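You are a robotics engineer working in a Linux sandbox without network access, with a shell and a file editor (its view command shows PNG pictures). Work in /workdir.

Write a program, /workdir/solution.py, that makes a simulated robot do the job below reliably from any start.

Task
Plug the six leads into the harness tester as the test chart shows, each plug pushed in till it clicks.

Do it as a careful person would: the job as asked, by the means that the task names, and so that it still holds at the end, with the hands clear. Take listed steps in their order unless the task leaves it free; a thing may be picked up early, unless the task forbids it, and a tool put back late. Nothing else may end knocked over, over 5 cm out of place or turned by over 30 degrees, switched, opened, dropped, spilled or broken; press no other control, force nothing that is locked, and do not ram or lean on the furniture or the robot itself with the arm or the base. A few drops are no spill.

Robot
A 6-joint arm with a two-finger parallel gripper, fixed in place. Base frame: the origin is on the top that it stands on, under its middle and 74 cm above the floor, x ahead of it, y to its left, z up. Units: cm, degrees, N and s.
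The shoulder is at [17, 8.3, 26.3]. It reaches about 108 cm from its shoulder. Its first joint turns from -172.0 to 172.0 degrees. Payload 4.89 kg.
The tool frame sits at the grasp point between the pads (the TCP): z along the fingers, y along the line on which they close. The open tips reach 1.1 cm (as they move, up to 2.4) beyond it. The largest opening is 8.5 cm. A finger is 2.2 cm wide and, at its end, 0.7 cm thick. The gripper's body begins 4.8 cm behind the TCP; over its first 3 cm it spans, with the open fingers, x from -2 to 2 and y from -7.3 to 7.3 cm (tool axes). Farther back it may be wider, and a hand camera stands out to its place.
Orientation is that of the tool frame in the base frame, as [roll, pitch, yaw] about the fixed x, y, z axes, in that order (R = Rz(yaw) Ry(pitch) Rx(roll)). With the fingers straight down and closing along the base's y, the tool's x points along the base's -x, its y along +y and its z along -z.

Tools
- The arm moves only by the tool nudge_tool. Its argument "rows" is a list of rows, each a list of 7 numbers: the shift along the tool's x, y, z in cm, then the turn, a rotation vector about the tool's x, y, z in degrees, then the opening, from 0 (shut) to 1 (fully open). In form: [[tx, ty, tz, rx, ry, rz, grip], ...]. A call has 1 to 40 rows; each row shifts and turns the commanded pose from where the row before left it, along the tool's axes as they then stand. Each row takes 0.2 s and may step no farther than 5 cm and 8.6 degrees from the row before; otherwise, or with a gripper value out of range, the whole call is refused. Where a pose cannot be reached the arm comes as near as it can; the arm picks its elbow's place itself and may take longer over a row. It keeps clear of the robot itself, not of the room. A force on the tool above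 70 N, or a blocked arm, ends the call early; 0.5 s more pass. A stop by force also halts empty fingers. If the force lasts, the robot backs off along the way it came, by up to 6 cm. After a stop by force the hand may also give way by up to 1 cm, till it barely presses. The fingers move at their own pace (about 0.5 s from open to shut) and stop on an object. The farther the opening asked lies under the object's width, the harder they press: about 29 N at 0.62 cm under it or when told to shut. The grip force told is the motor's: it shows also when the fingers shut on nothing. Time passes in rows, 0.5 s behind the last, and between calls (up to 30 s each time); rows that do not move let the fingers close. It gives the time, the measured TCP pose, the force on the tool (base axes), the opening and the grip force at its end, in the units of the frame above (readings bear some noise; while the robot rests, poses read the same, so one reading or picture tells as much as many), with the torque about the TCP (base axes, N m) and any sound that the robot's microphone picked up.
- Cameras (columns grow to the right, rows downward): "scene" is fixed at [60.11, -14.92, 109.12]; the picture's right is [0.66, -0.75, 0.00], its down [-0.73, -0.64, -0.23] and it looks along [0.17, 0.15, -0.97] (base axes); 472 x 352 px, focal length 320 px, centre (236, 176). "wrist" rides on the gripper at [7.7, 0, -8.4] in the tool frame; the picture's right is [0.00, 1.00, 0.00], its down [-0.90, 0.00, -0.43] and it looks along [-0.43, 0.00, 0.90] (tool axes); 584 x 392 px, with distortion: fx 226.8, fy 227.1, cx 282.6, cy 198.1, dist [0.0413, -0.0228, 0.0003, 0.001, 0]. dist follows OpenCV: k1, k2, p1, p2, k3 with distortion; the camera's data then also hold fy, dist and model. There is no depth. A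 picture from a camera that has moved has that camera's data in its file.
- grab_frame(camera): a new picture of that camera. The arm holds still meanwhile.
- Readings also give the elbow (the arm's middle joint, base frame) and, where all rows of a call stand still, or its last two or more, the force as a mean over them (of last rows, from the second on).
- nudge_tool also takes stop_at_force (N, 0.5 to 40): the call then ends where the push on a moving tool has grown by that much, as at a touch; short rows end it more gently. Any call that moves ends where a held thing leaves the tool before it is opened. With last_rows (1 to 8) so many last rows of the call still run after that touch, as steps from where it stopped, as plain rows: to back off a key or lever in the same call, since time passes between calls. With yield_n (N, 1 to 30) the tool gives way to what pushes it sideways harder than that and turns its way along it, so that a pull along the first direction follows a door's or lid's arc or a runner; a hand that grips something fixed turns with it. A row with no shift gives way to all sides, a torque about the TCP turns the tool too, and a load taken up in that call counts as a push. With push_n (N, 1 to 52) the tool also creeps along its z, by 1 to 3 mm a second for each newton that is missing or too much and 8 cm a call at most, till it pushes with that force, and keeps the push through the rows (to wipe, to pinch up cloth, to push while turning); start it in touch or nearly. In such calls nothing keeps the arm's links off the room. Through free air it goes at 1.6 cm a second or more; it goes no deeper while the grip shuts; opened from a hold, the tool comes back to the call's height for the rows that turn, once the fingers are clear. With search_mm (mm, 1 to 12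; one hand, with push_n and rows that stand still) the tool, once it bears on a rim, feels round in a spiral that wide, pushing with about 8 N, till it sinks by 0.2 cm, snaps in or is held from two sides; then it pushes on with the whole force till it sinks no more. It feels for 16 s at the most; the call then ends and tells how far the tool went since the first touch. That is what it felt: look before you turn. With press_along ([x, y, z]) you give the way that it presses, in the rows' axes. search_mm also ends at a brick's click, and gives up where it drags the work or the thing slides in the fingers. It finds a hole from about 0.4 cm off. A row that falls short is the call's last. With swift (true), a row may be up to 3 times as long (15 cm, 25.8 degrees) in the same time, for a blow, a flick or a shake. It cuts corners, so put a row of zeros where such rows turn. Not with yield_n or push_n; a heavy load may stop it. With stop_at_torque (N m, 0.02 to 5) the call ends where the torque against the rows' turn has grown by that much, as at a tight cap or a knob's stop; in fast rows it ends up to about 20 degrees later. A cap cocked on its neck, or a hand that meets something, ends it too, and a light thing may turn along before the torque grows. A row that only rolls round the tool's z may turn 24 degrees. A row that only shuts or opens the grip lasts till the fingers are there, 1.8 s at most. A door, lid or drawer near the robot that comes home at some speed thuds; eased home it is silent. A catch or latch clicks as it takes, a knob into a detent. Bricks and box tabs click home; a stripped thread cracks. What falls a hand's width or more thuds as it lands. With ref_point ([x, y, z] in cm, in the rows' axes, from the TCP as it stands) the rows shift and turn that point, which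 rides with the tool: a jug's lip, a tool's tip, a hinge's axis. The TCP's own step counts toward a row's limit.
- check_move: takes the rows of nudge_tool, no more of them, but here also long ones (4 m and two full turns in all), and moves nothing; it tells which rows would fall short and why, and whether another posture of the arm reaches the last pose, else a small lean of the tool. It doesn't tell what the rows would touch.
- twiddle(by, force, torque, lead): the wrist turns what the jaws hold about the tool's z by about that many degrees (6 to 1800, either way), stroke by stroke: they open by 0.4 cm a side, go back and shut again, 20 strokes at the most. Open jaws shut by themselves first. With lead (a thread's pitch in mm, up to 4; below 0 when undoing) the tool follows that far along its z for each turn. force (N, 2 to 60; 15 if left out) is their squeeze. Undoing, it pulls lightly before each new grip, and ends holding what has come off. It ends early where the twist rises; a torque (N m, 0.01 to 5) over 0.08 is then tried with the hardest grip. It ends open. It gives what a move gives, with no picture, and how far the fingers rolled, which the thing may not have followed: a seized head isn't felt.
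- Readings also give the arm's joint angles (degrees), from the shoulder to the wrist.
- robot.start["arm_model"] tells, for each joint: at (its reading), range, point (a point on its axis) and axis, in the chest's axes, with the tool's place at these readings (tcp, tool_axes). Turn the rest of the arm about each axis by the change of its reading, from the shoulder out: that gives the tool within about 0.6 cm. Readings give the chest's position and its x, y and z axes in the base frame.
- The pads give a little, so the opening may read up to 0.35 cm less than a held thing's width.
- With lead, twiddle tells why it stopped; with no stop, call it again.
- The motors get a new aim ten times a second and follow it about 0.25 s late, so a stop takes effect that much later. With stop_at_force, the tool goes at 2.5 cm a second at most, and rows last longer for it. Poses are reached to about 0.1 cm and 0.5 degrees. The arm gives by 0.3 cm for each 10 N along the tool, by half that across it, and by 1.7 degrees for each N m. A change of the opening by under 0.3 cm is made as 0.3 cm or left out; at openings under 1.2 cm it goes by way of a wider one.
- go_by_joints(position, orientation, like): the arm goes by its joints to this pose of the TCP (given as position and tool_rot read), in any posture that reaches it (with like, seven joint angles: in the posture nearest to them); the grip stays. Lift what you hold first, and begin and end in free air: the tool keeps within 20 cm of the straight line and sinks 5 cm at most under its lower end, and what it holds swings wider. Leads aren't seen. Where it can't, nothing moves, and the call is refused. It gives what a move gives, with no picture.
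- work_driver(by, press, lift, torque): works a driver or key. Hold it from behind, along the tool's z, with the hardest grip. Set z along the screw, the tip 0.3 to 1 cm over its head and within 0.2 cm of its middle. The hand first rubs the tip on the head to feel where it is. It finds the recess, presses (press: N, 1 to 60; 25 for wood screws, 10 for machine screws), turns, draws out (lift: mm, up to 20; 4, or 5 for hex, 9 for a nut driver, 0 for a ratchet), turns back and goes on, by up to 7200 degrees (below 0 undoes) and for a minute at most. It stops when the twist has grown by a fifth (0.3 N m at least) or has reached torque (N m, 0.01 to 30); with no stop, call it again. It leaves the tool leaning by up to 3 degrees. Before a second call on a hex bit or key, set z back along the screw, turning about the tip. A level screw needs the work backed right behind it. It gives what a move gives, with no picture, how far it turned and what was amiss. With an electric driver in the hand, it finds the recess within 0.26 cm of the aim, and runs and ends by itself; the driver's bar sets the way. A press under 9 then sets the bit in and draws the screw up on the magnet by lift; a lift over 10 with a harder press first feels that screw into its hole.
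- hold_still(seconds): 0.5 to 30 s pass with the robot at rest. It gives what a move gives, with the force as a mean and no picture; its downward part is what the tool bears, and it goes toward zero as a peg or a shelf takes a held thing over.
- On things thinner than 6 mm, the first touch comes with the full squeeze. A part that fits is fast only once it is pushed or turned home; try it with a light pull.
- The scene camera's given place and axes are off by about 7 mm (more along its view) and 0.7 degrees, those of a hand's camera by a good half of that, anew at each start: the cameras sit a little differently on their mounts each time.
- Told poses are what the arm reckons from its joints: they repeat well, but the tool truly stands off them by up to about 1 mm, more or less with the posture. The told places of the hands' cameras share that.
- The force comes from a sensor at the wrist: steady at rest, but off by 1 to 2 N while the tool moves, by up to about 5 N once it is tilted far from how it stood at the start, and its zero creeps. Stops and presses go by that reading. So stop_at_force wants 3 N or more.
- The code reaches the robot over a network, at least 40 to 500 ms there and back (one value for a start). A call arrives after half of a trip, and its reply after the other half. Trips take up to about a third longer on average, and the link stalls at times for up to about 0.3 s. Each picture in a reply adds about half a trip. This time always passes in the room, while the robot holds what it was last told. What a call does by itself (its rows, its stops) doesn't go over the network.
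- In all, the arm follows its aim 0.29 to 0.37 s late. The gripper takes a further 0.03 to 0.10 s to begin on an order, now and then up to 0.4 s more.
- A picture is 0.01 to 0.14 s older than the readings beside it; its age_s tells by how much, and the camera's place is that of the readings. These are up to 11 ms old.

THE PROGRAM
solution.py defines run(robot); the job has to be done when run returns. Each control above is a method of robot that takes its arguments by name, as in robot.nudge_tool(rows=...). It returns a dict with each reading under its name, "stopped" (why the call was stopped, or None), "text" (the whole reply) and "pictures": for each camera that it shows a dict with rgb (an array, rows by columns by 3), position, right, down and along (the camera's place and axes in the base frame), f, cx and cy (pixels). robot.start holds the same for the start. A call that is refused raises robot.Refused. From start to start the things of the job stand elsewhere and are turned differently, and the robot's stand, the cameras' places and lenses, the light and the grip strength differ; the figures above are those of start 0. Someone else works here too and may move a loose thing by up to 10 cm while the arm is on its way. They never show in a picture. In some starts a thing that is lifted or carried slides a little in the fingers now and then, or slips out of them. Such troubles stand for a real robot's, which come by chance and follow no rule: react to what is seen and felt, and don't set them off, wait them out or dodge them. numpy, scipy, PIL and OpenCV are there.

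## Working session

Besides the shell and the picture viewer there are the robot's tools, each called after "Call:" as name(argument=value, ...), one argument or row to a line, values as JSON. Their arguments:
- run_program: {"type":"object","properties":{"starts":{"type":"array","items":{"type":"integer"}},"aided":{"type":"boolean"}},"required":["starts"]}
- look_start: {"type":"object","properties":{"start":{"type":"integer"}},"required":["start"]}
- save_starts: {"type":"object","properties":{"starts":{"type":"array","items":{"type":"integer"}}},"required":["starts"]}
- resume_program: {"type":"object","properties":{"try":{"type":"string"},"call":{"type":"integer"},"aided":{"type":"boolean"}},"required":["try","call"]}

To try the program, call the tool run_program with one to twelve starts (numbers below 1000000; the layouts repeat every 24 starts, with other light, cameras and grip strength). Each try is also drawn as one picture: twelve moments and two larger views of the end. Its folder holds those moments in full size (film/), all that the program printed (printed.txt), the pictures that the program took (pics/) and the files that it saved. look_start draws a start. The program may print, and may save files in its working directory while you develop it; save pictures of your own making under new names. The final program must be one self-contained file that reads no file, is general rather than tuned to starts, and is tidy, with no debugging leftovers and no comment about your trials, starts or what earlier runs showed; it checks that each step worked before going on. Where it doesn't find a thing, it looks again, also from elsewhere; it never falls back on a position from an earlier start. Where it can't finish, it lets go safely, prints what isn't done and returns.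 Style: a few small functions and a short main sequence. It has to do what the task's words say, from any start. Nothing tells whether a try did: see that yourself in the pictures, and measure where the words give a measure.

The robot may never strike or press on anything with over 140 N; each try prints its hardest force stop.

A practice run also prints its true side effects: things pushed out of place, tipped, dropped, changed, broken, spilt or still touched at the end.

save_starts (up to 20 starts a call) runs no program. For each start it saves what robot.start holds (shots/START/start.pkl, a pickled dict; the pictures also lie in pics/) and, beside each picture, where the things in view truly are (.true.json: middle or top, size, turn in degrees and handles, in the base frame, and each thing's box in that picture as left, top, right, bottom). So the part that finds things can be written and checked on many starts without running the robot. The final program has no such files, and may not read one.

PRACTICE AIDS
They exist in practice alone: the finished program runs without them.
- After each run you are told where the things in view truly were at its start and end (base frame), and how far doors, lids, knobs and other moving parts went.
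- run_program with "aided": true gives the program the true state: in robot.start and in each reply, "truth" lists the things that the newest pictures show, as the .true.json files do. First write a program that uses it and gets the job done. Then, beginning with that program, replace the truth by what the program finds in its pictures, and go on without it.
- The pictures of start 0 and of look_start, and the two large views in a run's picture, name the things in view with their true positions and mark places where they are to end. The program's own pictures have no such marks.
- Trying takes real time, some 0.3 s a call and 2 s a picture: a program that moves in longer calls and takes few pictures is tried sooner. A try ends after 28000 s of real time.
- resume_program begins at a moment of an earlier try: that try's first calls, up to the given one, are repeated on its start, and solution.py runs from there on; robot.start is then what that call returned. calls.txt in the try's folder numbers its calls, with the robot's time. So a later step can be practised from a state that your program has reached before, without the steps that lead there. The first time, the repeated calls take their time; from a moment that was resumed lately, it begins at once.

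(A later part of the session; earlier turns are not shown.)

```bash
cd /workdir && cat p5_handle.py
```

```text
# ---------------------------------------------------------------- gripping

@dataclass
class Grasp:
    """A pose of the hand with its opening, and the plug that it takes. With a run-up it comes low, from the front."""
    place: np.ndarray
    angles: np.ndarray
    opening: float
    plug: Plug
    run_up: float = 0.0
    cost: float = 0.0

    @property
    def pose(self):
        return self.place, self.angles

    def way_in(self):
        entry = self.place + self.run_up * turn("z", self.plug.angles[0])[:, 1]
        along = hand_axes(self.angles)[:, 2]
        return [(entry + height * along / along[2], self.angles) for height in (APPROACH, 4.0, 0.0)] + [self.pose]

    def carrying(self, nose, angles=(0, 0, 0)):
        """The hand's pose that has the plug's nose at this place, and the plug at these angles."""
        change = turn("ZYX", angles) @ self.plug.axes.T
        return nose + change @ (self.place - self.plug.points(NOSE_TIP)), hand_angles(change @ hand_axes(self.angles))

    def carried(self, place, angles):
        """The plug, when the hand is at this pose."""
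        change = hand_axes(angles) @ hand_axes(self.angles).T
        return Plug(self.plug.colour, place + change @ (self.plug.place - self.place),
                    Rotation.from_matrix(change @ self.plug.axes).as_euler("ZYX", degrees=True))

    def finger_clutter(self, sights, inner, place):
        """How much lies at the tips and beside the fingers at some place, from a distance off the middle outward."""
        return np.array([clutter(sights, place + both_sides(lattice(
            ((-1.3, 1.3), (inner, self.opening / 2 + 0.85), depths), (9, 4, 5))) @ hand_axes(self.angles).T)
            for depths in ((1.2, TIP - 0.1), (-2.4, 0.6))])


def plug_grasp(plug, tilt, skew=0, front=0.85, lift=0.2, run_up=0.0):
    """Fingers on both sides of a plug, their front edge so far before its middle and their tips so high."""
    plug = replace(plug, angles=plug.angles + [skew, 0, 0])
    axes = hand_axes((0, 0, tilt))
    tips = corners(((-PAD_HALF, PAD_HALF), (0,), (TIP,))) @ axes.T
    place = [0, front - tips[:, 1].max(), lift - LYING_Z - tips[:, 2].min()]
    return Grasp(plug.points(place), hand_angles(plug.axes @ axes), 2.75 + 0.04 * abs(skew), plug, run_up)


def seat_angles(arm, grasp, socket):
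    """The angles of a held plug at which the arm reaches a socket: square, or at the end of its reach a little askew."""
    deep = socket_place(socket) + [0, 1, 0]
    leans = (side * amount * np.array([2, 1, 0]) for amount in np.arange(0, 2.85, 0.1) for side in (-1, 1))
    return next((angles for angles in leans if arm.in_reach(*grasp.carrying(deep, angles), margin=0.2)), None)


def tilts_for(arm, plug, socket):
    """The tilts of the hand with which a plug gets into a socket, each with how far askew; the squarest come first."""
    leans = {tilt: seat_angles(arm, plug_grasp(plug, tilt), socket) for tilt in (22, 32, 10, 42, 50)}
    found = sorted(((tilt, abs(lean[1])) for tilt, lean in leans.items() if lean is not None), key=lambda option: option[1])
    if not found:
        raise Trouble(f"{socket} is out of reach")
    return found


def ways_to_socket(bench, grasp, socket):
    """Paths that lift a plug and bring it before its socket; a first plug spreads its lead along the bench's front."""
    mouth, lean = socket_place(socket), seat_angles(bench.arm, grasp, socket)
    nose = grasp.plug.points(NOSE_TIP)
    lanes = (-14, -10, -5) if len(bench.open_sockets(grasp.plug.colour)) == 2 else (-7, -4)
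    if bench.loops_around(grasp.plug.place):
        lanes = sorted({max(lane, min(nose[1], -3.5)) for lane in lanes})
    lifted = raised(grasp.pose, CARRY_Z - grasp.plug.place[2])
    clear = lifted[0] - [0, max(nose[1] + 3.0, 0), 0], lifted[1]
    for lane in lanes if lean is not None else ():
        for inward in (1, 4):
            way = [lifted, clear, grasp.carrying(np.array([mouth[0] - inward * np.sign(mouth[0]), lane, CARRY_Z]), lean),
                   grasp.carrying(mouth + [0, -3.2, 1.2], lean)]
            if bench.is_open_way([grasp.pose] + way, 2.0, ignore_seated=True):
                yield way
                break


def plan_grasp(bench, plug, sights, socket):
    """The best grasp in which a loose plug can go into its socket, or None."""
    options, tilts = [], tilts_for(bench.arm, plug, socket)
    for (tilt, lean), skew, (front, lift), run_up in itertools.product(
            tilts, (0, -14, 14), ((0.85, 0.2), (0.85, 0.5), (0.3, 0.2), (0.3, 0.5)), (0, 2, 4, 6)):
        if run_up and (tilt > 32 or skew or front < 0.5):
            continue
        grasp = plug_grasp(plug, tilt, skew, front, lift, run_up)
        inner = 1.25 + 0.02 * abs(skew)
        grasp.cost = (0.004 * abs(tilt - (10 if run_up else 24)) + 0.4 * (lean - tilts[0][1]) + 0.018 * abs(skew)
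                      + 0.1 * (0.85 - front) + 0.15 * (lift - 0.2) + bench.chance.uniform(0, 0.03)
                      + grasp.finger_clutter(sights, inner, grasp.way_in()[2][0]) @ [3, 5])
        if run_up:
            grasp.cost += 0.15 + 0.02 * run_up + grasp.finger_clutter(sights, inner, grasp.place) @ [0.4, 1.5]
        options.append(grasp)
    return next((grasp for grasp in sorted(options, key=lambda grasp: grasp.cost)
                 if bench.can_take(grasp) and any(ways_to_socket(bench, grasp, socket))), None)


def take(bench, grasp, opening=0.0):
    """Come down on a grasp and shut the fingers; gives the width of what they hold."""
    arm = bench.arm
    over, near, entry, _ = grasp.way_in()
    bench.travel(over, grasp.opening)
    arm.move(near)
    if not arm.move(entry, step=0.5, force=6):
        if arm.pose()[0][2] > entry[0][2] + 0.4:
            raise Trouble("the fingers came down on something")
        arm.shift(0.12 * UP)
    if grasp.run_up and not arm.shift(grasp.place - entry[0], step=0.4, force=5):
        raise Trouble("the fingers ran into something")
    return arm.grip(opening)


def let_go(bench, opening=2.8):
    """Open the fingers a little and draw them out, up and away from the tester."""
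    arm = bench.arm
    if arm.opening <= 1:
        arm.grip(opening if arm.reply["grip_width"] < 2.3 else arm.reply["grip_width"] + 0.8)
    place, angles = arm.pose()
    if place[2] < SAFE_Z:
        along = hand_axes(angles)[:, 2]
        out = place + 2.5 * along / along[2], angles
        ways = [out, raised(out, max(SAFE_Z + 1 - out[0][2], 1))], [raised((place, angles), SAFE_Z + 1 - place[2])]
        arm.move(*ways[not arm.in_reach(*ways[0][-1])], step=1.0, force=15)


# ---------------------------------------------------------------- moving a plug to a better spot

def is_beneath(socket, plug):
    return plug.place[1] > -8 and abs(plug.place[0] - socket_place(socket)[0]) < 5


def hides(colour, plug):
    """How much a lead, once it hangs between its sockets, is in the way of a loose plug."""
    left, right = (socket_place(name)[0] for name in CHART[colour])
    x = np.linspace(left, right, 41)
    y = -4 - 0.43 * np.sqrt(CABLE_LENGTH ** 2 - (right - left) ** 2) * (1 - abs(np.linspace(-1, 1, 41)) ** 1.5)
    near = np.clip(1.6 - np.hypot(x - plug.place[0], y - plug.place[1]).min() / 3.5, 0, 1)
    inside = left < plug.place[0] < right and plug.place[1] > np.interp(plug.place[0], x, y)
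    return max(near, inside, 1.3 * any(is_beneath(name, plug) for name in CHART[colour]))


def free_spots(bench, plug, sights, socket):
    """Poses to which a plug can be swung on its cable, with room to be gripped there; the best come first."""
    anchors = [socket_place(name) + [0, -4, 0] for name in CHART[plug.colour] if name in bench.seated]
    room = lattice(((-2.8, 2.8), (-4.5, 2.5), (-0.5, 1.7)), (12, 15, 2))
    spots = []
    for across, along in itertools.product(np.arange(-15.0, 16.0, 2.5), np.arange(-20.0, 11.0, 2.5)):
        place = (plug.place + turn("z", plug.angles[0]) @ [across, along, 0]) * [1, 1, 0] + LYING_Z * UP
        spot = Plug(plug.colour, place, np.array([wrap(plug.angles[0] - np.degrees(np.arctan(across / 14))), 0, 0]))
        slack = all(np.linalg.norm(place - anchor) < CABLE_LENGTH - 4 for anchor in anchors)
        if slack and -27 < place[1] < -7 and abs(place[0]) < 38 and np.hypot(across, along) > 3:
            points = spot.points(room)
            unseen = 1 - np.max([sight.shows("shown", points) for sight in sights], axis=0).mean()
            spots.append((6 * clutter(sights, points, plug.colour) + 0.7 * unseen + 0.015 * np.hypot(across, along)
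                          + 0.002 * abs(spot.angles[0]) + 0.012 * abs(place[1] + 19) + bench.chance.uniform(0, 0.1)
                          + 0.8 * max(hides(colour, spot) for colour in CHART if colour != plug.colour), spot))
    tilt = tilts_for(bench.arm, plug, socket)[0][0]
    return ((cost, spot) for cost, spot in sorted(spots, key=lambda option: option[0])
            if bench.can_take(plug_grasp(spot, tilt)))


def cable_grasps(bench, plug, sights):
    """Pinches on the cable behind a plug; those near the plug, on this cable alone and with room come first."""
    flat = Plug(plug.colour, plug.place * [1, 1, 0] + LYING_Z * UP, plug.angles * [1, 0, 0])
    options = []
    for step, (point, heading, seen) in enumerate(trace_cable(sights, plug, 18)):
        others = clutter(sights, point + lattice(((-0.6, 0.6), (-1.5, 1.5), (0, 0.3)), (5, 11, 2)) @ turn("z", heading).T, plug.colour)
        for side, skew, tilt in itertools.product((0, 180), (0, -25, 25), (5, 25, 45)) if seen > 0.6 else ():
            angles = np.array([wrap(heading + side + skew), 0.0, tilt])
            axes = hand_axes(angles)
            lowest = point * [1, 1, 0] + turn("z", angles[0]) @ [0, -PAD_HALF * (1 - tilt / 60), 0.06]
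            grasp = Grasp(lowest - TIP * axes[:, 2] + PAD_HALF * axes[:, 0], angles, 1.6 + 0.03 * abs(skew), flat)
            if bench.is_free(*grasp.pose, grasp.opening):
                grasp.cost = (0.025 * abs(step - 1.5) + 0.003 * tilt + 0.005 * abs(skew) + 0.0005 * abs(angles[0]) + 2 * others
                              + grasp.finger_clutter(sights, 0.5 + 0.02 * abs(skew), grasp.place) @ [4, 8]
                              + bench.chance.uniform(0, 0.1))
                options.append(grasp)
    return (grasp for grasp in sorted(options, key=lambda grasp: grasp.cost) if bench.can_take(grasp))


def swept_clutter(grasp, path, sights):
    """How much lies in the way of the fingertips and of the plug, as a pinch follows a path."""
    plug_points = lattice(((-0.9, 0.9), (-2.5, 2.2), (-0.2, 1.0)), (3, 6, 2))
    tip_points = lattice(((-1.1, 1.1), (-0.9, 0.9), (0, TIP)), (3, 3, 3))
    total = 0.0
    for start, end in zip([grasp.pose] + path, path):
        length = np.linalg.norm(end[0] - start[0])
        poses = [np.split(pose, 2) for pose in np.linspace(np.concatenate(start), np.concatenate(end), int(length) + 2)[1:]]
        points = np.vstack([np.vstack([grasp.carried(*pose).points(plug_points), pose[0] + tip_points @ hand_axes(pose[1]).T])
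                            for pose in poses])
        total += length * clutter(sights, points, grasp.plug.colour)
    return total


def plan_pull(bench, plug, sights, socket):
    """A pinch on a plug's cable and the path that lifts or draws the plug to a free spot, or None."""
    spots = list(itertools.islice(free_spots(bench, plug, sights, socket), 16))
    options = []
    for grasp in itertools.islice(cable_grasps(bench, plug, sights), 6):
        rod = (grasp.place - plug.place) * [1, 1, 0]
        for (cost, spot), lift in itertools.product(spots, (0.7, 4.0) if np.linalg.norm(rod) < 8 else (0.7,)):
            end = grasp.carrying(spot.points(NOSE_TIP), spot.angles)
            path = [raised(grasp.pose, lift), raised(end, lift), raised(end, 0.3)]
            if bench.strains(grasp.place, end[0]) or lift > 1 and bench.strains(plug.place, spot.place):
                continue
            shoved = max(-(spot.place - plug.place) @ rod / np.linalg.norm(rod), 0) * (lift < 1)
            options.append((grasp.cost + cost + 0.1 * shoved + 0.6 * swept_clutter(grasp, path[:2], sights), grasp, path, spot))
    for cost, grasp, path, spot in sorted(options, key=lambda option: option[0]):
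        if bench.is_open_way(path, grasp.opening):
            log("pull", plug.colour, round(cost, 2), round(grasp.cost, 2), grasp.place.round(1), grasp.angles.round(), "lift", round(path[0][0][2] - grasp.place[2], 1), "to", spot.place.round(1), spot.angles.round())
            return grasp, path, spot
    return None


def pull_free(bench, plug, sights, socket):
    """Move an awkward plug by its cable to where it can be gripped; says whether a way was found."""
    plan = plan_pull(bench, plug, sights + bench.look_behind(plug), socket)
    if plan is None:
        return False
    grasp, path, spot = plan
    width = take(bench, grasp)
    log("pinch", width)
    if not 0.12 < width < 0.55:
        raise Trouble(f"the {plug.colour} cable was not pinched alone")
    if not bench.arm.move(*path, step=0.4, force=4):
        log("pull stopped", feel(bench.arm))
        back = (grasp.place - bench.arm.pose()[0]) * [1, 1, 0]
        bench.arm.shift(back * 3 / max(np.linalg.norm(back), 3), step=0.4, force=4)
        bench.arm.shift((path[-1][0] - bench.arm.pose()[0]) * UP, step=0.4, force=4)
    let_go(bench, 1.6)
    bench.last_seen[plug.colour] = spot.place
    return True


def lay_down(bench, grasp, spots, roll=0):
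    """Lay a held plug on the first of these spots that the hand gets to."""
    arm = bench.arm
    place, angles = arm.pose()
    if grasp.carried(place, angles).points(NOSE_TIP)[1] > -2.5 and place[2] > SOCKET_Z:
        arm.shift([0, -3, 0], step=0.5, force=25)
    for spot in spots:
        start, end = arm.pose(), grasp.carrying(spot.points(NOSE_TIP) + (0.2 + abs(roll) / 30) * UP, spot.angles + [0, roll, 0])
        path = [raised(start, max(CARRY_Z - grasp.carried(*start).place[2], 0)), raised(end, CARRY_Z - spot.place[2]), end]
        if arm.reply["grip_width"] > 1 and bench.is_open_way([start] + path, 2.0, ignore_seated=True):
            log("lay down", spot.place.round(1), spot.angles.round(), roll)
            if arm.move(*path[:2], step=1.0, force=6):
                arm.move(end, step=0.5, force=5)
                bench.last_seen[spot.colour] = spot.place
                return
    if arm.reply["grip_width"] > 1 and grasp.carried(*arm.pose()).place[1] < -7:
        arm.shift((grasp.place - arm.pose()[0]) * UP, step=0.5, force=4)


# ---------------------------------------------------------------- plugging in

def check_hold(bench, grasp):
    """The grasp, corrected by how far the picture shows the plug to have slid along its length."""
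    arm = bench.arm
    view, plug = arm.look(), grasp.carried(*arm.pose())
    window = np.zeros(view.picture["rgb"].shape[:2], np.uint8)
    for box in (((-0.8, 0.8), (-2.6, 1.6), (0.6, 0.8)), ((-1.6, 1.6), (1.5, 3.4), (0.6, 0.8))):
        cv2.fillConvexPoly(window, cv2.convexHull(view.pixels(plug.points(corners(box))).round().astype(np.int32)), 1)
    fitted = fit_plug([Sight(view, arm.white, window == 0)], plug, ("along",))
    slid = (fitted.place - plug.place) @ plug.axes[:, 1]
    log("hold", arm.reply["grip_width"], "slid", round(slid, 2), round(fitted.match, 2), truth_near(bench, plug))
    if fitted.match < 0.3 or not -0.7 < slid < 1.0:
        raise Trouble(f"the {plug.colour} plug is not in its place between the fingers")
    return replace(grasp, plug=replace(grasp.plug, place=grasp.plug.points([0, slid, 0])))


def press(bench, grasp, socket, lean):
    """Push a held plug at its socket, and rock it where it sticks; says whether it clicked, and how deep it went."""
    arm = bench.arm
    for pitch in (0, 6, -6):
        heard, nose = len(arm.sounds), grasp.carried(*arm.pose()).points(NOSE_TIP)
        angles = lean + [0, 0, pitch]
        arm.move(grasp.carrying(nose, angles), grasp.carrying(nose * [1, 0, 1] + [0, 2.3, 0], angles), step=0.15, force=22)
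        depth = grasp.carried(*arm.pose()).points(NOSE_TIP)[1]
        log("push", socket, (0, 0, pitch), (grasp.carried(*arm.pose()).points(NOSE_TIP) - socket_place(socket)).round(2), arm.reply["grip_width"], arm.sounds[heard:], bool(arm.reply["stopped"]))
        if arm.sounds[heard:][-1:] == ["snap"]:
            return True, depth
        if arm.reply["grip_width"] < 1.5 or depth > 1.2:
            raise Trouble(f"the plug gave way in the fingers at {socket}")
        if depth < 0.25 or not arm.reply["stopped"]:
            break
    return False, depth


def is_wedged(arm):
    """Whether the held plug resists a small move to the side."""
    start = arm.pose()
    free = arm.shift([-0.6 * np.sign(start[0][0]), 0, 0], step=0.1, force=6)
    arm.move(start, step=0.2, force=20)
    return not free


def push_home(bench, grasp, socket):
    """Get a held plug into its socket, aiming a little beside where it does not enter; says whether it clicked."""
    arm, lean = bench.arm, seat_angles(bench.arm, grasp, socket)
    for x, z in AIMS if lean is not None else ():
        nose = grasp.carried(*arm.pose()).points(NOSE_TIP)
        out = [grasp.carrying(nose * [1, 0, 1] + [0, -0.7, 0], lean)] if nose[1] > -0.7 else []
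        arm.move(*out, grasp.carrying(socket_place(socket) + [x, -0.7, z], lean), step=0.5, force=25 if out else 10)
        clicked, depth = press(bench, grasp, socket, lean)
        if clicked or depth > 0.38 and is_wedged(arm):
            return clicked
    raise Trouble(f"the plug did not enter {socket}")


def carry(bench, grasp, socket):
    """Bring a held plug before its socket; where its lead catches, go back and take another way."""
    for way in ways_to_socket(bench, grasp, socket):
        if bench.arm.move(*way, step=1.0, force=6):
            return
        log("caught", feel(bench.arm))
        if bench.arm.reply["grip_width"] < 1.5:
            raise Trouble(f"the {grasp.plug.colour} plug slipped from the fingers")
    raise Trouble(f"the {grasp.plug.colour} lead was caught on the way")


def pick_up(bench, grasp, misses):
    """Take a plug; gives the grasp as it came out, and whether the plug is square in the fingers."""
    width = take(bench, grasp)
    log("grasp", grasp.angles.round(1), grasp.opening, "run-up", grasp.run_up, round(grasp.cost, 2), width)
    is_square = abs(width - PLUG_WIDTH) < 0.085 + 0.03 * misses
    if not 1.45 < width < 2.5 or not is_square and not misses:
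        raise Trouble(f"the {grasp.plug.colour} plug is not square in the fingers")
    return check_hold(bench, grasp), is_square


def set_aside(bench, grasp, sights, socket):
    """Lay a held plug on a free spot; one that lay on its side is rolled over on the way."""
    spots = (spot for _, spot in free_spots(bench, grasp.plug, sights, socket)
             if not bench.strains(grasp.plug.place, spot.place))
    roll = bench.chance.choice((-35, 35)) if bench.arm.reply["grip_width"] < 1.78 else 0
    lay_down(bench, grasp, [*itertools.islice(spots, 2), grasp.plug], roll)
    let_go(bench)


def insert(bench, grasp, sights, socket, misses):
    """Take a plug, carry it to its socket and push it home. Where that fails, lay it on a free spot."""
    grasp, is_square = pick_up(bench, grasp, misses)
    try:
        if not is_square:
            raise Trouble(f"the {grasp.plug.colour} plug lies on its side or edge")
        carry(bench, grasp, socket)
        grasp = check_hold(bench, grasp)
        clicked = push_home(bench, grasp, socket)
    except Trouble as trouble:
        log("failed", trouble)
        set_aside(bench, grasp, sights, socket)
        raise
    let_go(bench)
    if clicked:
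        bench.seated.add(socket)
    else:
        reseat(bench, socket)


# ---------------------------------------------------------------- plugs that stick in their sockets

def grasp_in_socket(bench, socket, gap, from_behind=False):
    """A grasp on a plug that stands so far out of its socket: on its sides, or behind its shoulders."""
    for roll, tilt in itertools.product((0, -3.5, 3.5, -7, 7, -9, 9), (32, 42, 22)):
        plug = Plug(COLOUR_OF[socket], socket_place(socket) + [0, SEATED_Y - gap, 0], np.array([0.0, roll, 0.0]))
        behind = {"front": BODY[0, 1], "lift": LYING_Z - 2 * PAD_HALF * np.sin(np.radians(tilt))}
        grasp = plug_grasp(plug, tilt, **behind if from_behind else {})
        if bench.can_take(grasp, ignore_seated=True) and bench.arm.in_reach(grasp.place + [0, 1.5, 0], grasp.angles):
            return grasp
    raise Trouble(f"the plug in {socket} is out of reach")


def tamp(bench, socket):
    """Push the plug in a socket on from behind, a fingertip on each side of its cable; says whether it clicked."""
    arm, heard = bench.arm, len(bench.arm.sounds)
    take(bench, grasp_in_socket(bench, socket, 1.1, from_behind=True), opening=1.0)
    arm.shift([0, 2.5, 0], step=0.15, force=24)
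    log("tamp", socket, arm.sounds[heard:], feel(arm)[:22])
    arm.shift([0, -0.9, 0], step=0.5, force=24)
    let_go(bench)
    return "snap" in arm.sounds[heard:]


def reseat(bench, socket):
    """Push home a plug that sticks short of its seat; one that stays stuck is drawn out for a new try."""
    clicked = socket in bench.seated
    bench.seated.discard(socket)
    for _ in range(3):
        clicked |= tamp(bench, socket)
        gap = bench.look_at_sockets([socket]).get(socket)
        if gap is None:
            return
        if clicked and gap < FLUSH:
            return bench.seated.add(socket)
    grasp = grasp_in_socket(bench, socket, gap)
    if abs(take(bench, grasp) - PLUG_WIDTH) < 0.25:
        lay_down(bench, grasp, [Plug(grasp.plug.colour, np.array([0.8 * grasp.place[0], -12, LYING_Z]), np.zeros(3))])
    raise Trouble(f"the plug did not click into {socket}")


def check_sockets(bench, names):
    """Look at some sockets, and push home the plugs that stick in them short of the click; says whether all was well."""
    gaps = bench.look_at_sockets(names)
    doubtful = [name for name in names if name not in bench.seated or gaps.get(name, np.inf) > FLUSH]
    bench.seated -= set(doubtful) - set(gaps)
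    for name in [name for name in doubtful if name in gaps]:
        try:
            reseat(bench, name)
        except Trouble as trouble:
            log("TROUBLE", trouble)
            let_go(bench)
    return not doubtful


# ---------------------------------------------------------------- what to do next

def pair_ends(plugs, sockets):
    """Each loose plug with its socket, the left one with A; the one that spreads the lead more comes first."""
    if len(sockets) == 1 or len(plugs) == 1:
        return {min(sockets, key=lambda name: abs(socket_place(name)[0] - plugs[0].place[0])): plugs[0]}
    right = sum(plug.axes[:, 0] for plug in plugs) + [0.3, 0, 0]
    left, right = sorted(plugs, key=lambda plug: plug.place @ right)
    spreads = [abs(socket_place(name)[0] - other.place[0]) for name, other in zip(sockets, (right, left))]
    return dict([(sockets[0], left), (sockets[1], right)][::1 if spreads[0] > spreads[1] else -1])


def handle(bench, wanted, aside, tries=9):
    """Plug in the plug for a socket, or only set it aside; an awkward one is freed first. Says whether it went on."""
    colour, seated, pulls, misses = COLOUR_OF[wanted], set(bench.seated), 0, 0
    for attempt in range(tries):
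        try:
            ends = pair_ends(bench.find(colour), bench.open_sockets(colour))
            socket = sorted(ends, key=lambda name: name != wanted)[attempt // 4 % len(ends)]
            plug, sights = bench.inspect(ends[socket])
            grasp = plan_grasp(bench, plug, sights, socket)
            log("plug", colour, socket, plug.place.round(2), plug.angles.round(1), round(plug.match, 2), grasp and round(grasp.cost, 2), truth_near(bench, plug))
            awkward = grasp is None or grasp.cost > 0.75 + 0.4 * pulls or misses > 2 * pulls + 1
            pulls += awkward
            if awkward and pull_free(bench, plug, sights, socket):
                if aside:
                    return True
            elif grasp and aside:
                sights += bench.look_behind(plug)
                set_aside(bench, pick_up(bench, grasp, misses)[0], sights, socket)
                return True
            elif grasp:
                insert(bench, grasp, sights, socket, misses)
        except Trouble as trouble:
            log("TROUBLE", trouble)
            misses += 1
            let_go(bench)
            bench.go_home()
            check_sockets(bench, bench.open_sockets(colour))
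        if "pop" in bench.arm.sounds:
            check_sockets(bench, COLOUR_OF)
            bench.arm.sounds.clear()
        if bench.seated != seated:
            return True
    return False


def first_lead(bench, found, sights):
    """The first lead of the order that takes begun and upper ones first and hangs the fewest over loose plugs."""
    above = {colour: set().union(*(lying_on(sights, plug) for plug in plugs)) for colour, plugs in found.items()}
    cost = {(early, late): (late in above[early]) + sum(hides(early, plug) for plug in found[late])
            + 0.4 * (len(bench.open_sockets(late)) == 1) for early in found for late in found}
    log({colour: ([(*p.place[:2].round().astype(int).tolist(), round(p.angles[0])) for p in plugs], *above[colour]) for colour, plugs in found.items()})
    return min(itertools.permutations(found), key=lambda order: sum(cost[pair] for pair in itertools.combinations(order, 2)))[0]


def next_step(bench, colours, movable):
    """The socket whose plug is next, and whether it is only set aside. No lead is hung over a plug that can be moved."""
    found, sights = bench.survey(colours)
    lead = first_lead(bench, found, sights)
    loose = sum(found.values(), [])
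    in_the_way = [plug for plug in loose if plug.colour in movable - {lead} and hides(lead, plug) > 0.5]
    colour = max(in_the_way, key=lambda plug: hides(lead, plug)).colour if in_the_way else lead
    sockets = bench.open_sockets(colour)
    if len(sockets) == 1 or not found[colour]:
        return sockets[0], colour != lead and len(sockets) == 1
    ends = pair_ends(found[colour], sockets)

    def drawback(socket):
        covered = sum(is_beneath(socket, plug) for plug in loose if plug is not ends[socket])
        return covered - 0.6 * any(plug is ends[socket] for plug in in_the_way)

    return min(ends, key=drawback), False
```

```bash
cd /workdir && cat main_a.py dev.py sm.sh lg.sh vf.py vg.py seat.py
```

```text
# ---------------------------------------------------------------- the job

def plug_all(bench):
    """Plug in one plug after the other; a lead that will not go in is left for the next round."""
    stuck, set_aside_so_far = set(), []
    for _ in range(STEPS):
        colours = [colour for colour in CHART if bench.open_sockets(colour) and colour not in stuck]
        if not colours:
            break
        socket, aside = next_step(bench, colours, {colour for colour in colours if set_aside_so_far.count(colour) < 3})
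        log("STEP", socket, "aside" * aside)
        set_aside_so_far += [COLOUR_OF[socket]] * aside
        if not handle(bench, socket, aside):
            stuck.add(COLOUR_OF[socket])


def withdraw(bench):
    """Let go and bring the hand clear of the work."""
    with contextlib.suppress(Trouble):
        let_go(bench)
    with contextlib.suppress(Trouble):
        bench.go_home()
        bench.arm.shift(10 * UP)


def run(robot):
    arm = Arm(robot)
    try:
        calibrate(arm)
    except Trouble as trouble:
        print(f"Not done: no lead is plugged in, since {trouble}.")
        return
    bench = Bench(arm)
    for _ in range(ROUNDS):
        try:
            plug_all(bench)
            if check_sockets(bench, COLOUR_OF):
                break
        except Trouble as trouble:
            print(f"Trouble: {trouble}.")
            withdraw(bench)
    withdraw(bench)
    left = [f"{colour} in {name}" for name, colour in COLOUR_OF.items() if name not in bench.seated]
    log("SEATED", len(bench.seated), left)
    print(f"Not done: {', '.join(left)}." if left else "All twelve plugs have clicked in and sit as the chart shows.")
# ---------------------------------------------------------------- dev only
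import pickle, time, traceback
np.set_printoptions(suppress=True, linewidth=200)
LOG = open('log.txt', 'w')
class Proxy:
    def __init__(s, robot):
        s._r = robot; s.start = robot.start; s.Refused = robot.Refused; s.n = 0; s.truth = None; s.arm = None; s.calls = 0; s.bench = None
        global PROXY; PROXY = s
    def __getattr__(s, name):
        f = getattr(s._r, name)
        def call(**k):
            r = f(**k); s.calls += 1
            if name == 'grab_frame':
                s.n += 1; s.truth = r.get('truth'); a = s.arm; pic = dict(r['pictures'][k['camera']])
                pic['rgb'] = cv2.imencode('.png', pic['rgb'])[1]
                pickle.dump(dict(pic=pic, truth=s.truth, tester=a.tester, mount=a.mount, white=a.white, seated={n: COLOUR_OF[n] for n in s.bench.seated} if s.bench else {},
                                 reply={x: a.reply[x] for x in ('position', 'tool_rot', 'grip_width', 'clock')}, call=s.calls), open(f'f{s.n:03d}.pkl', 'wb'))
            elif r.get('stopped') and 'as much as was asked' not in r['stopped']: log('  stopped:', r['stopped'][:150])
            if 'heard' in r['text'] and 'heard: snap\n' not in r['text'] + '\n': log('  ', [l for l in r['text'].split('\n') if 'heard' in l])
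            return r
        return call
_init = Arm.__init__
def _init2(self, robot):
    robot = Proxy(robot); _init(self, robot); robot.arm = self
Arm.__init__ = _init2
_binit = Bench.__init__
def _binit2(self, arm):
    _binit(self, arm); arm.robot.bench = self
    pickle.dump((arm.tester, arm.mount, arm.white, arm.hand), open('calib.pkl', 'wb'))
Bench.__init__ = _binit2
T0 = time.time()
def log(*a):
    LOG.write(f"[c{PROXY.calls} f{PROXY.n} t{PROXY.arm.reply['clock']:.0f} w{time.time()-T0:.0f}] " + ' '.join(map(str, a)) + '\n'); LOG.flush()
def truth_near(bench, plug):
    t = bench.arm.tester; out = []
    for x in PROXY.truth or []:
        if x['name'] == plug.colour + ' plug':
            p = turn('z', -t[2]) @ (np.array(x['centre']) - [t[0], t[1], 0])
            out.append((np.linalg.norm(p - plug.place), f"TRUE d{(p - plug.place).round(2)} yaw {wrap(x['yaw'] - t[2]):.0f} tilt {x['tilt']} z {x.get('foot_top_z')}"))
    return min(out)[1] if out else ''


def resume(robot, rundir, start, seated=None, opening=FULL_OPEN):
    s = pickle.load(open(f'/workdir/shots/{start % 24}/start.pkl', 'rb'))
    for k in ('arm_model', 'chest position'): robot.start.setdefault(k, s[k])
    arm = Arm(robot)
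    arm.tester, arm.mount, arm.white, arm.hand = pickle.load(open(f'/workdir/runs/{rundir}/calib.pkl', 'rb'))
    arm.opening = opening
    bench = Bench(arm); bench.seated = set(seated or ())
    return arm, bench
def feel(arm):
    back = turn('z', -arm.tester[2]); r = arm.reply
    heard = [l for l in r['text'].split('\n') if 'heard' in l or 'sound' in l]
    return f"p{arm.pose()[0].round(2)} a{arm.pose()[1].round(1)} F{(back @ r['wrist_force']).round(1)} T{(back @ r['torque']).round(2)} w{r['grip_width']} {heard}"
#!/bin/bash
# only the unusual lines of runs
for r in "$@"; do echo "== $r"; ./lg.sh $r 1 | python -c "
import sys,re
for l in sys.stdin:
    l=l.rstrip()
    if re.search(r'\] (hold|grasp|\{)',l): continue
    m=re.search(r' plug \w+ [AB]\d \[.*\] \[.*\] ([\d.]+) ([\d.]+|None) ',l+' ')
    if m and m[2]!='None' and float(m[2])<0.6 and float(m[1])>0.65: continue
    if ' push ' in l and \"['snap']\" in l: print('.'+l.split()[4],end=' '); continue
    m=re.search(r' socket [AB]\d (\S+)',l)
    if m and (m[1]=='None' or float(m[1])<0.18): continue
    if ' push ' in l: print(l.split()[0][1:] if '(0, 0, 0)' in l else '', re.search(r'\) \[\S+ (\S+)',l)[1],end=' '); continue
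    print(l[:int('${W:-125}')])
"; done
#!/bin/bash
# compact log: lg.sh RUNDIR
sed 's/ w[0-9]*\]/]/; s/ \+/ /g; s/\[ /[/g; s/ \]/]/g; s/TRUE d/T/; s/tilt /t/; s/yaw /y/; s/np.float64//g' /workdir/runs/$1/log.txt | awk '!/ socket [AB].* 0\.[789][0-9]* / || S' S=$2 | cut -c1-${W:-150}
import sys,pickle,cv2,numpy as np
ims=[]
def load(d,n):
    f=pickle.load(open(f'{d}/f{int(n):03d}.pkl','rb'))
    if f['pic']['rgb'].ndim<3: f['pic']['rgb']=cv2.imdecode(f['pic']['rgb'],1)
    return f
if __name__=="__main__":
    d=sys.argv[1]
    for n in sys.argv[2:]:
        z=n.endswith('z'); n=n.rstrip('z')
        im=load(d,n)['pic']['rgb'][...,::-1].copy()
        if z: im=cv2.resize(im[130:326,140:432],(584,392),interpolation=cv2.INTER_CUBIC)
        im=cv2.resize(im,(584,392))
        cv2.putText(im,n,(5,20),0,.7,(255,0,255),2); ims.append(im)
    k=2 if len(ims)<=6 else 3
    while len(ims)%k: ims.append(ims[0]*0)
    cv2.imwrite('tmp/a.png',np.vstack([np.hstack(ims[i:i+k]) for i in range(0,len(ims),k)]))
import sys,cv2,numpy as np
from vf import load
ims=[]
for a in sys.argv[1:]:
    r,ns=a.split(':')
    for n in ns.split(','):
        z=n.endswith('z'); im=load('runs/'+r,n.rstrip('z'))['pic']['rgb'][...,::-1].copy()
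        if z: im=cv2.resize(im[130:326,140:432],(584,392),interpolation=cv2.INTER_CUBIC)
        im=cv2.resize(im,(584,392))[:330]; cv2.putText(im,r+':'+n,(5,20),0,.6,(255,0,255),2); ims.append(im)
k=2 if len(ims)<=4 else 3
while len(ims)%k: ims.append(ims[0]*0)
cv2.imwrite('tmp/a.png',np.vstack([np.hstack(ims[i:i+k]) for i in range(0,len(ims),k)]))
import sys,glob,pickle,numpy as np
from scipy.spatial.transform import Rotation as R
d=sys.argv[1]
def sp(name):
    n=int(name[1]); s,k=(-1,6-n) if name[0]=='A' else (1,n-1); return s*(3.5+4.2*k)
state={}
for fn in sorted(glob.glob(d+'/f[0-9]*.pkl')):
    f=pickle.load(open(fn,'rb')); t=f['tester']
    for x in f['truth'] or []:
        if x['name'].endswith(' plug') and 'yaw' in x:
            p=R.from_euler('z',-t[2],degrees=True).as_matrix()@(np.array(x['centre'])-[t[0],t[1],0])
            c=x['name'].split()[0]
            for s,col in f['seated'].items():
                if col==c and abs(p[0]-sp(s))<1 and p[1]>-3.5 and p[2]>3:
                    v=(round(p[1],1),round(p[2],1),round((x['yaw']-t[2]+180)%360-180),x['tilt'])
                    if s not in state or abs(state[s][0][0]-v[0])>.11 or abs(state[s][0][2]-v[2])>1 or abs(state[s][0][3]-v[3])>1: print(fn[-8:],f['call'],s,c,v); state[s]=[v,fn]
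                    state[s][1]=fn[-8:]
print({s:v[1] for s,v in state.items()})
```

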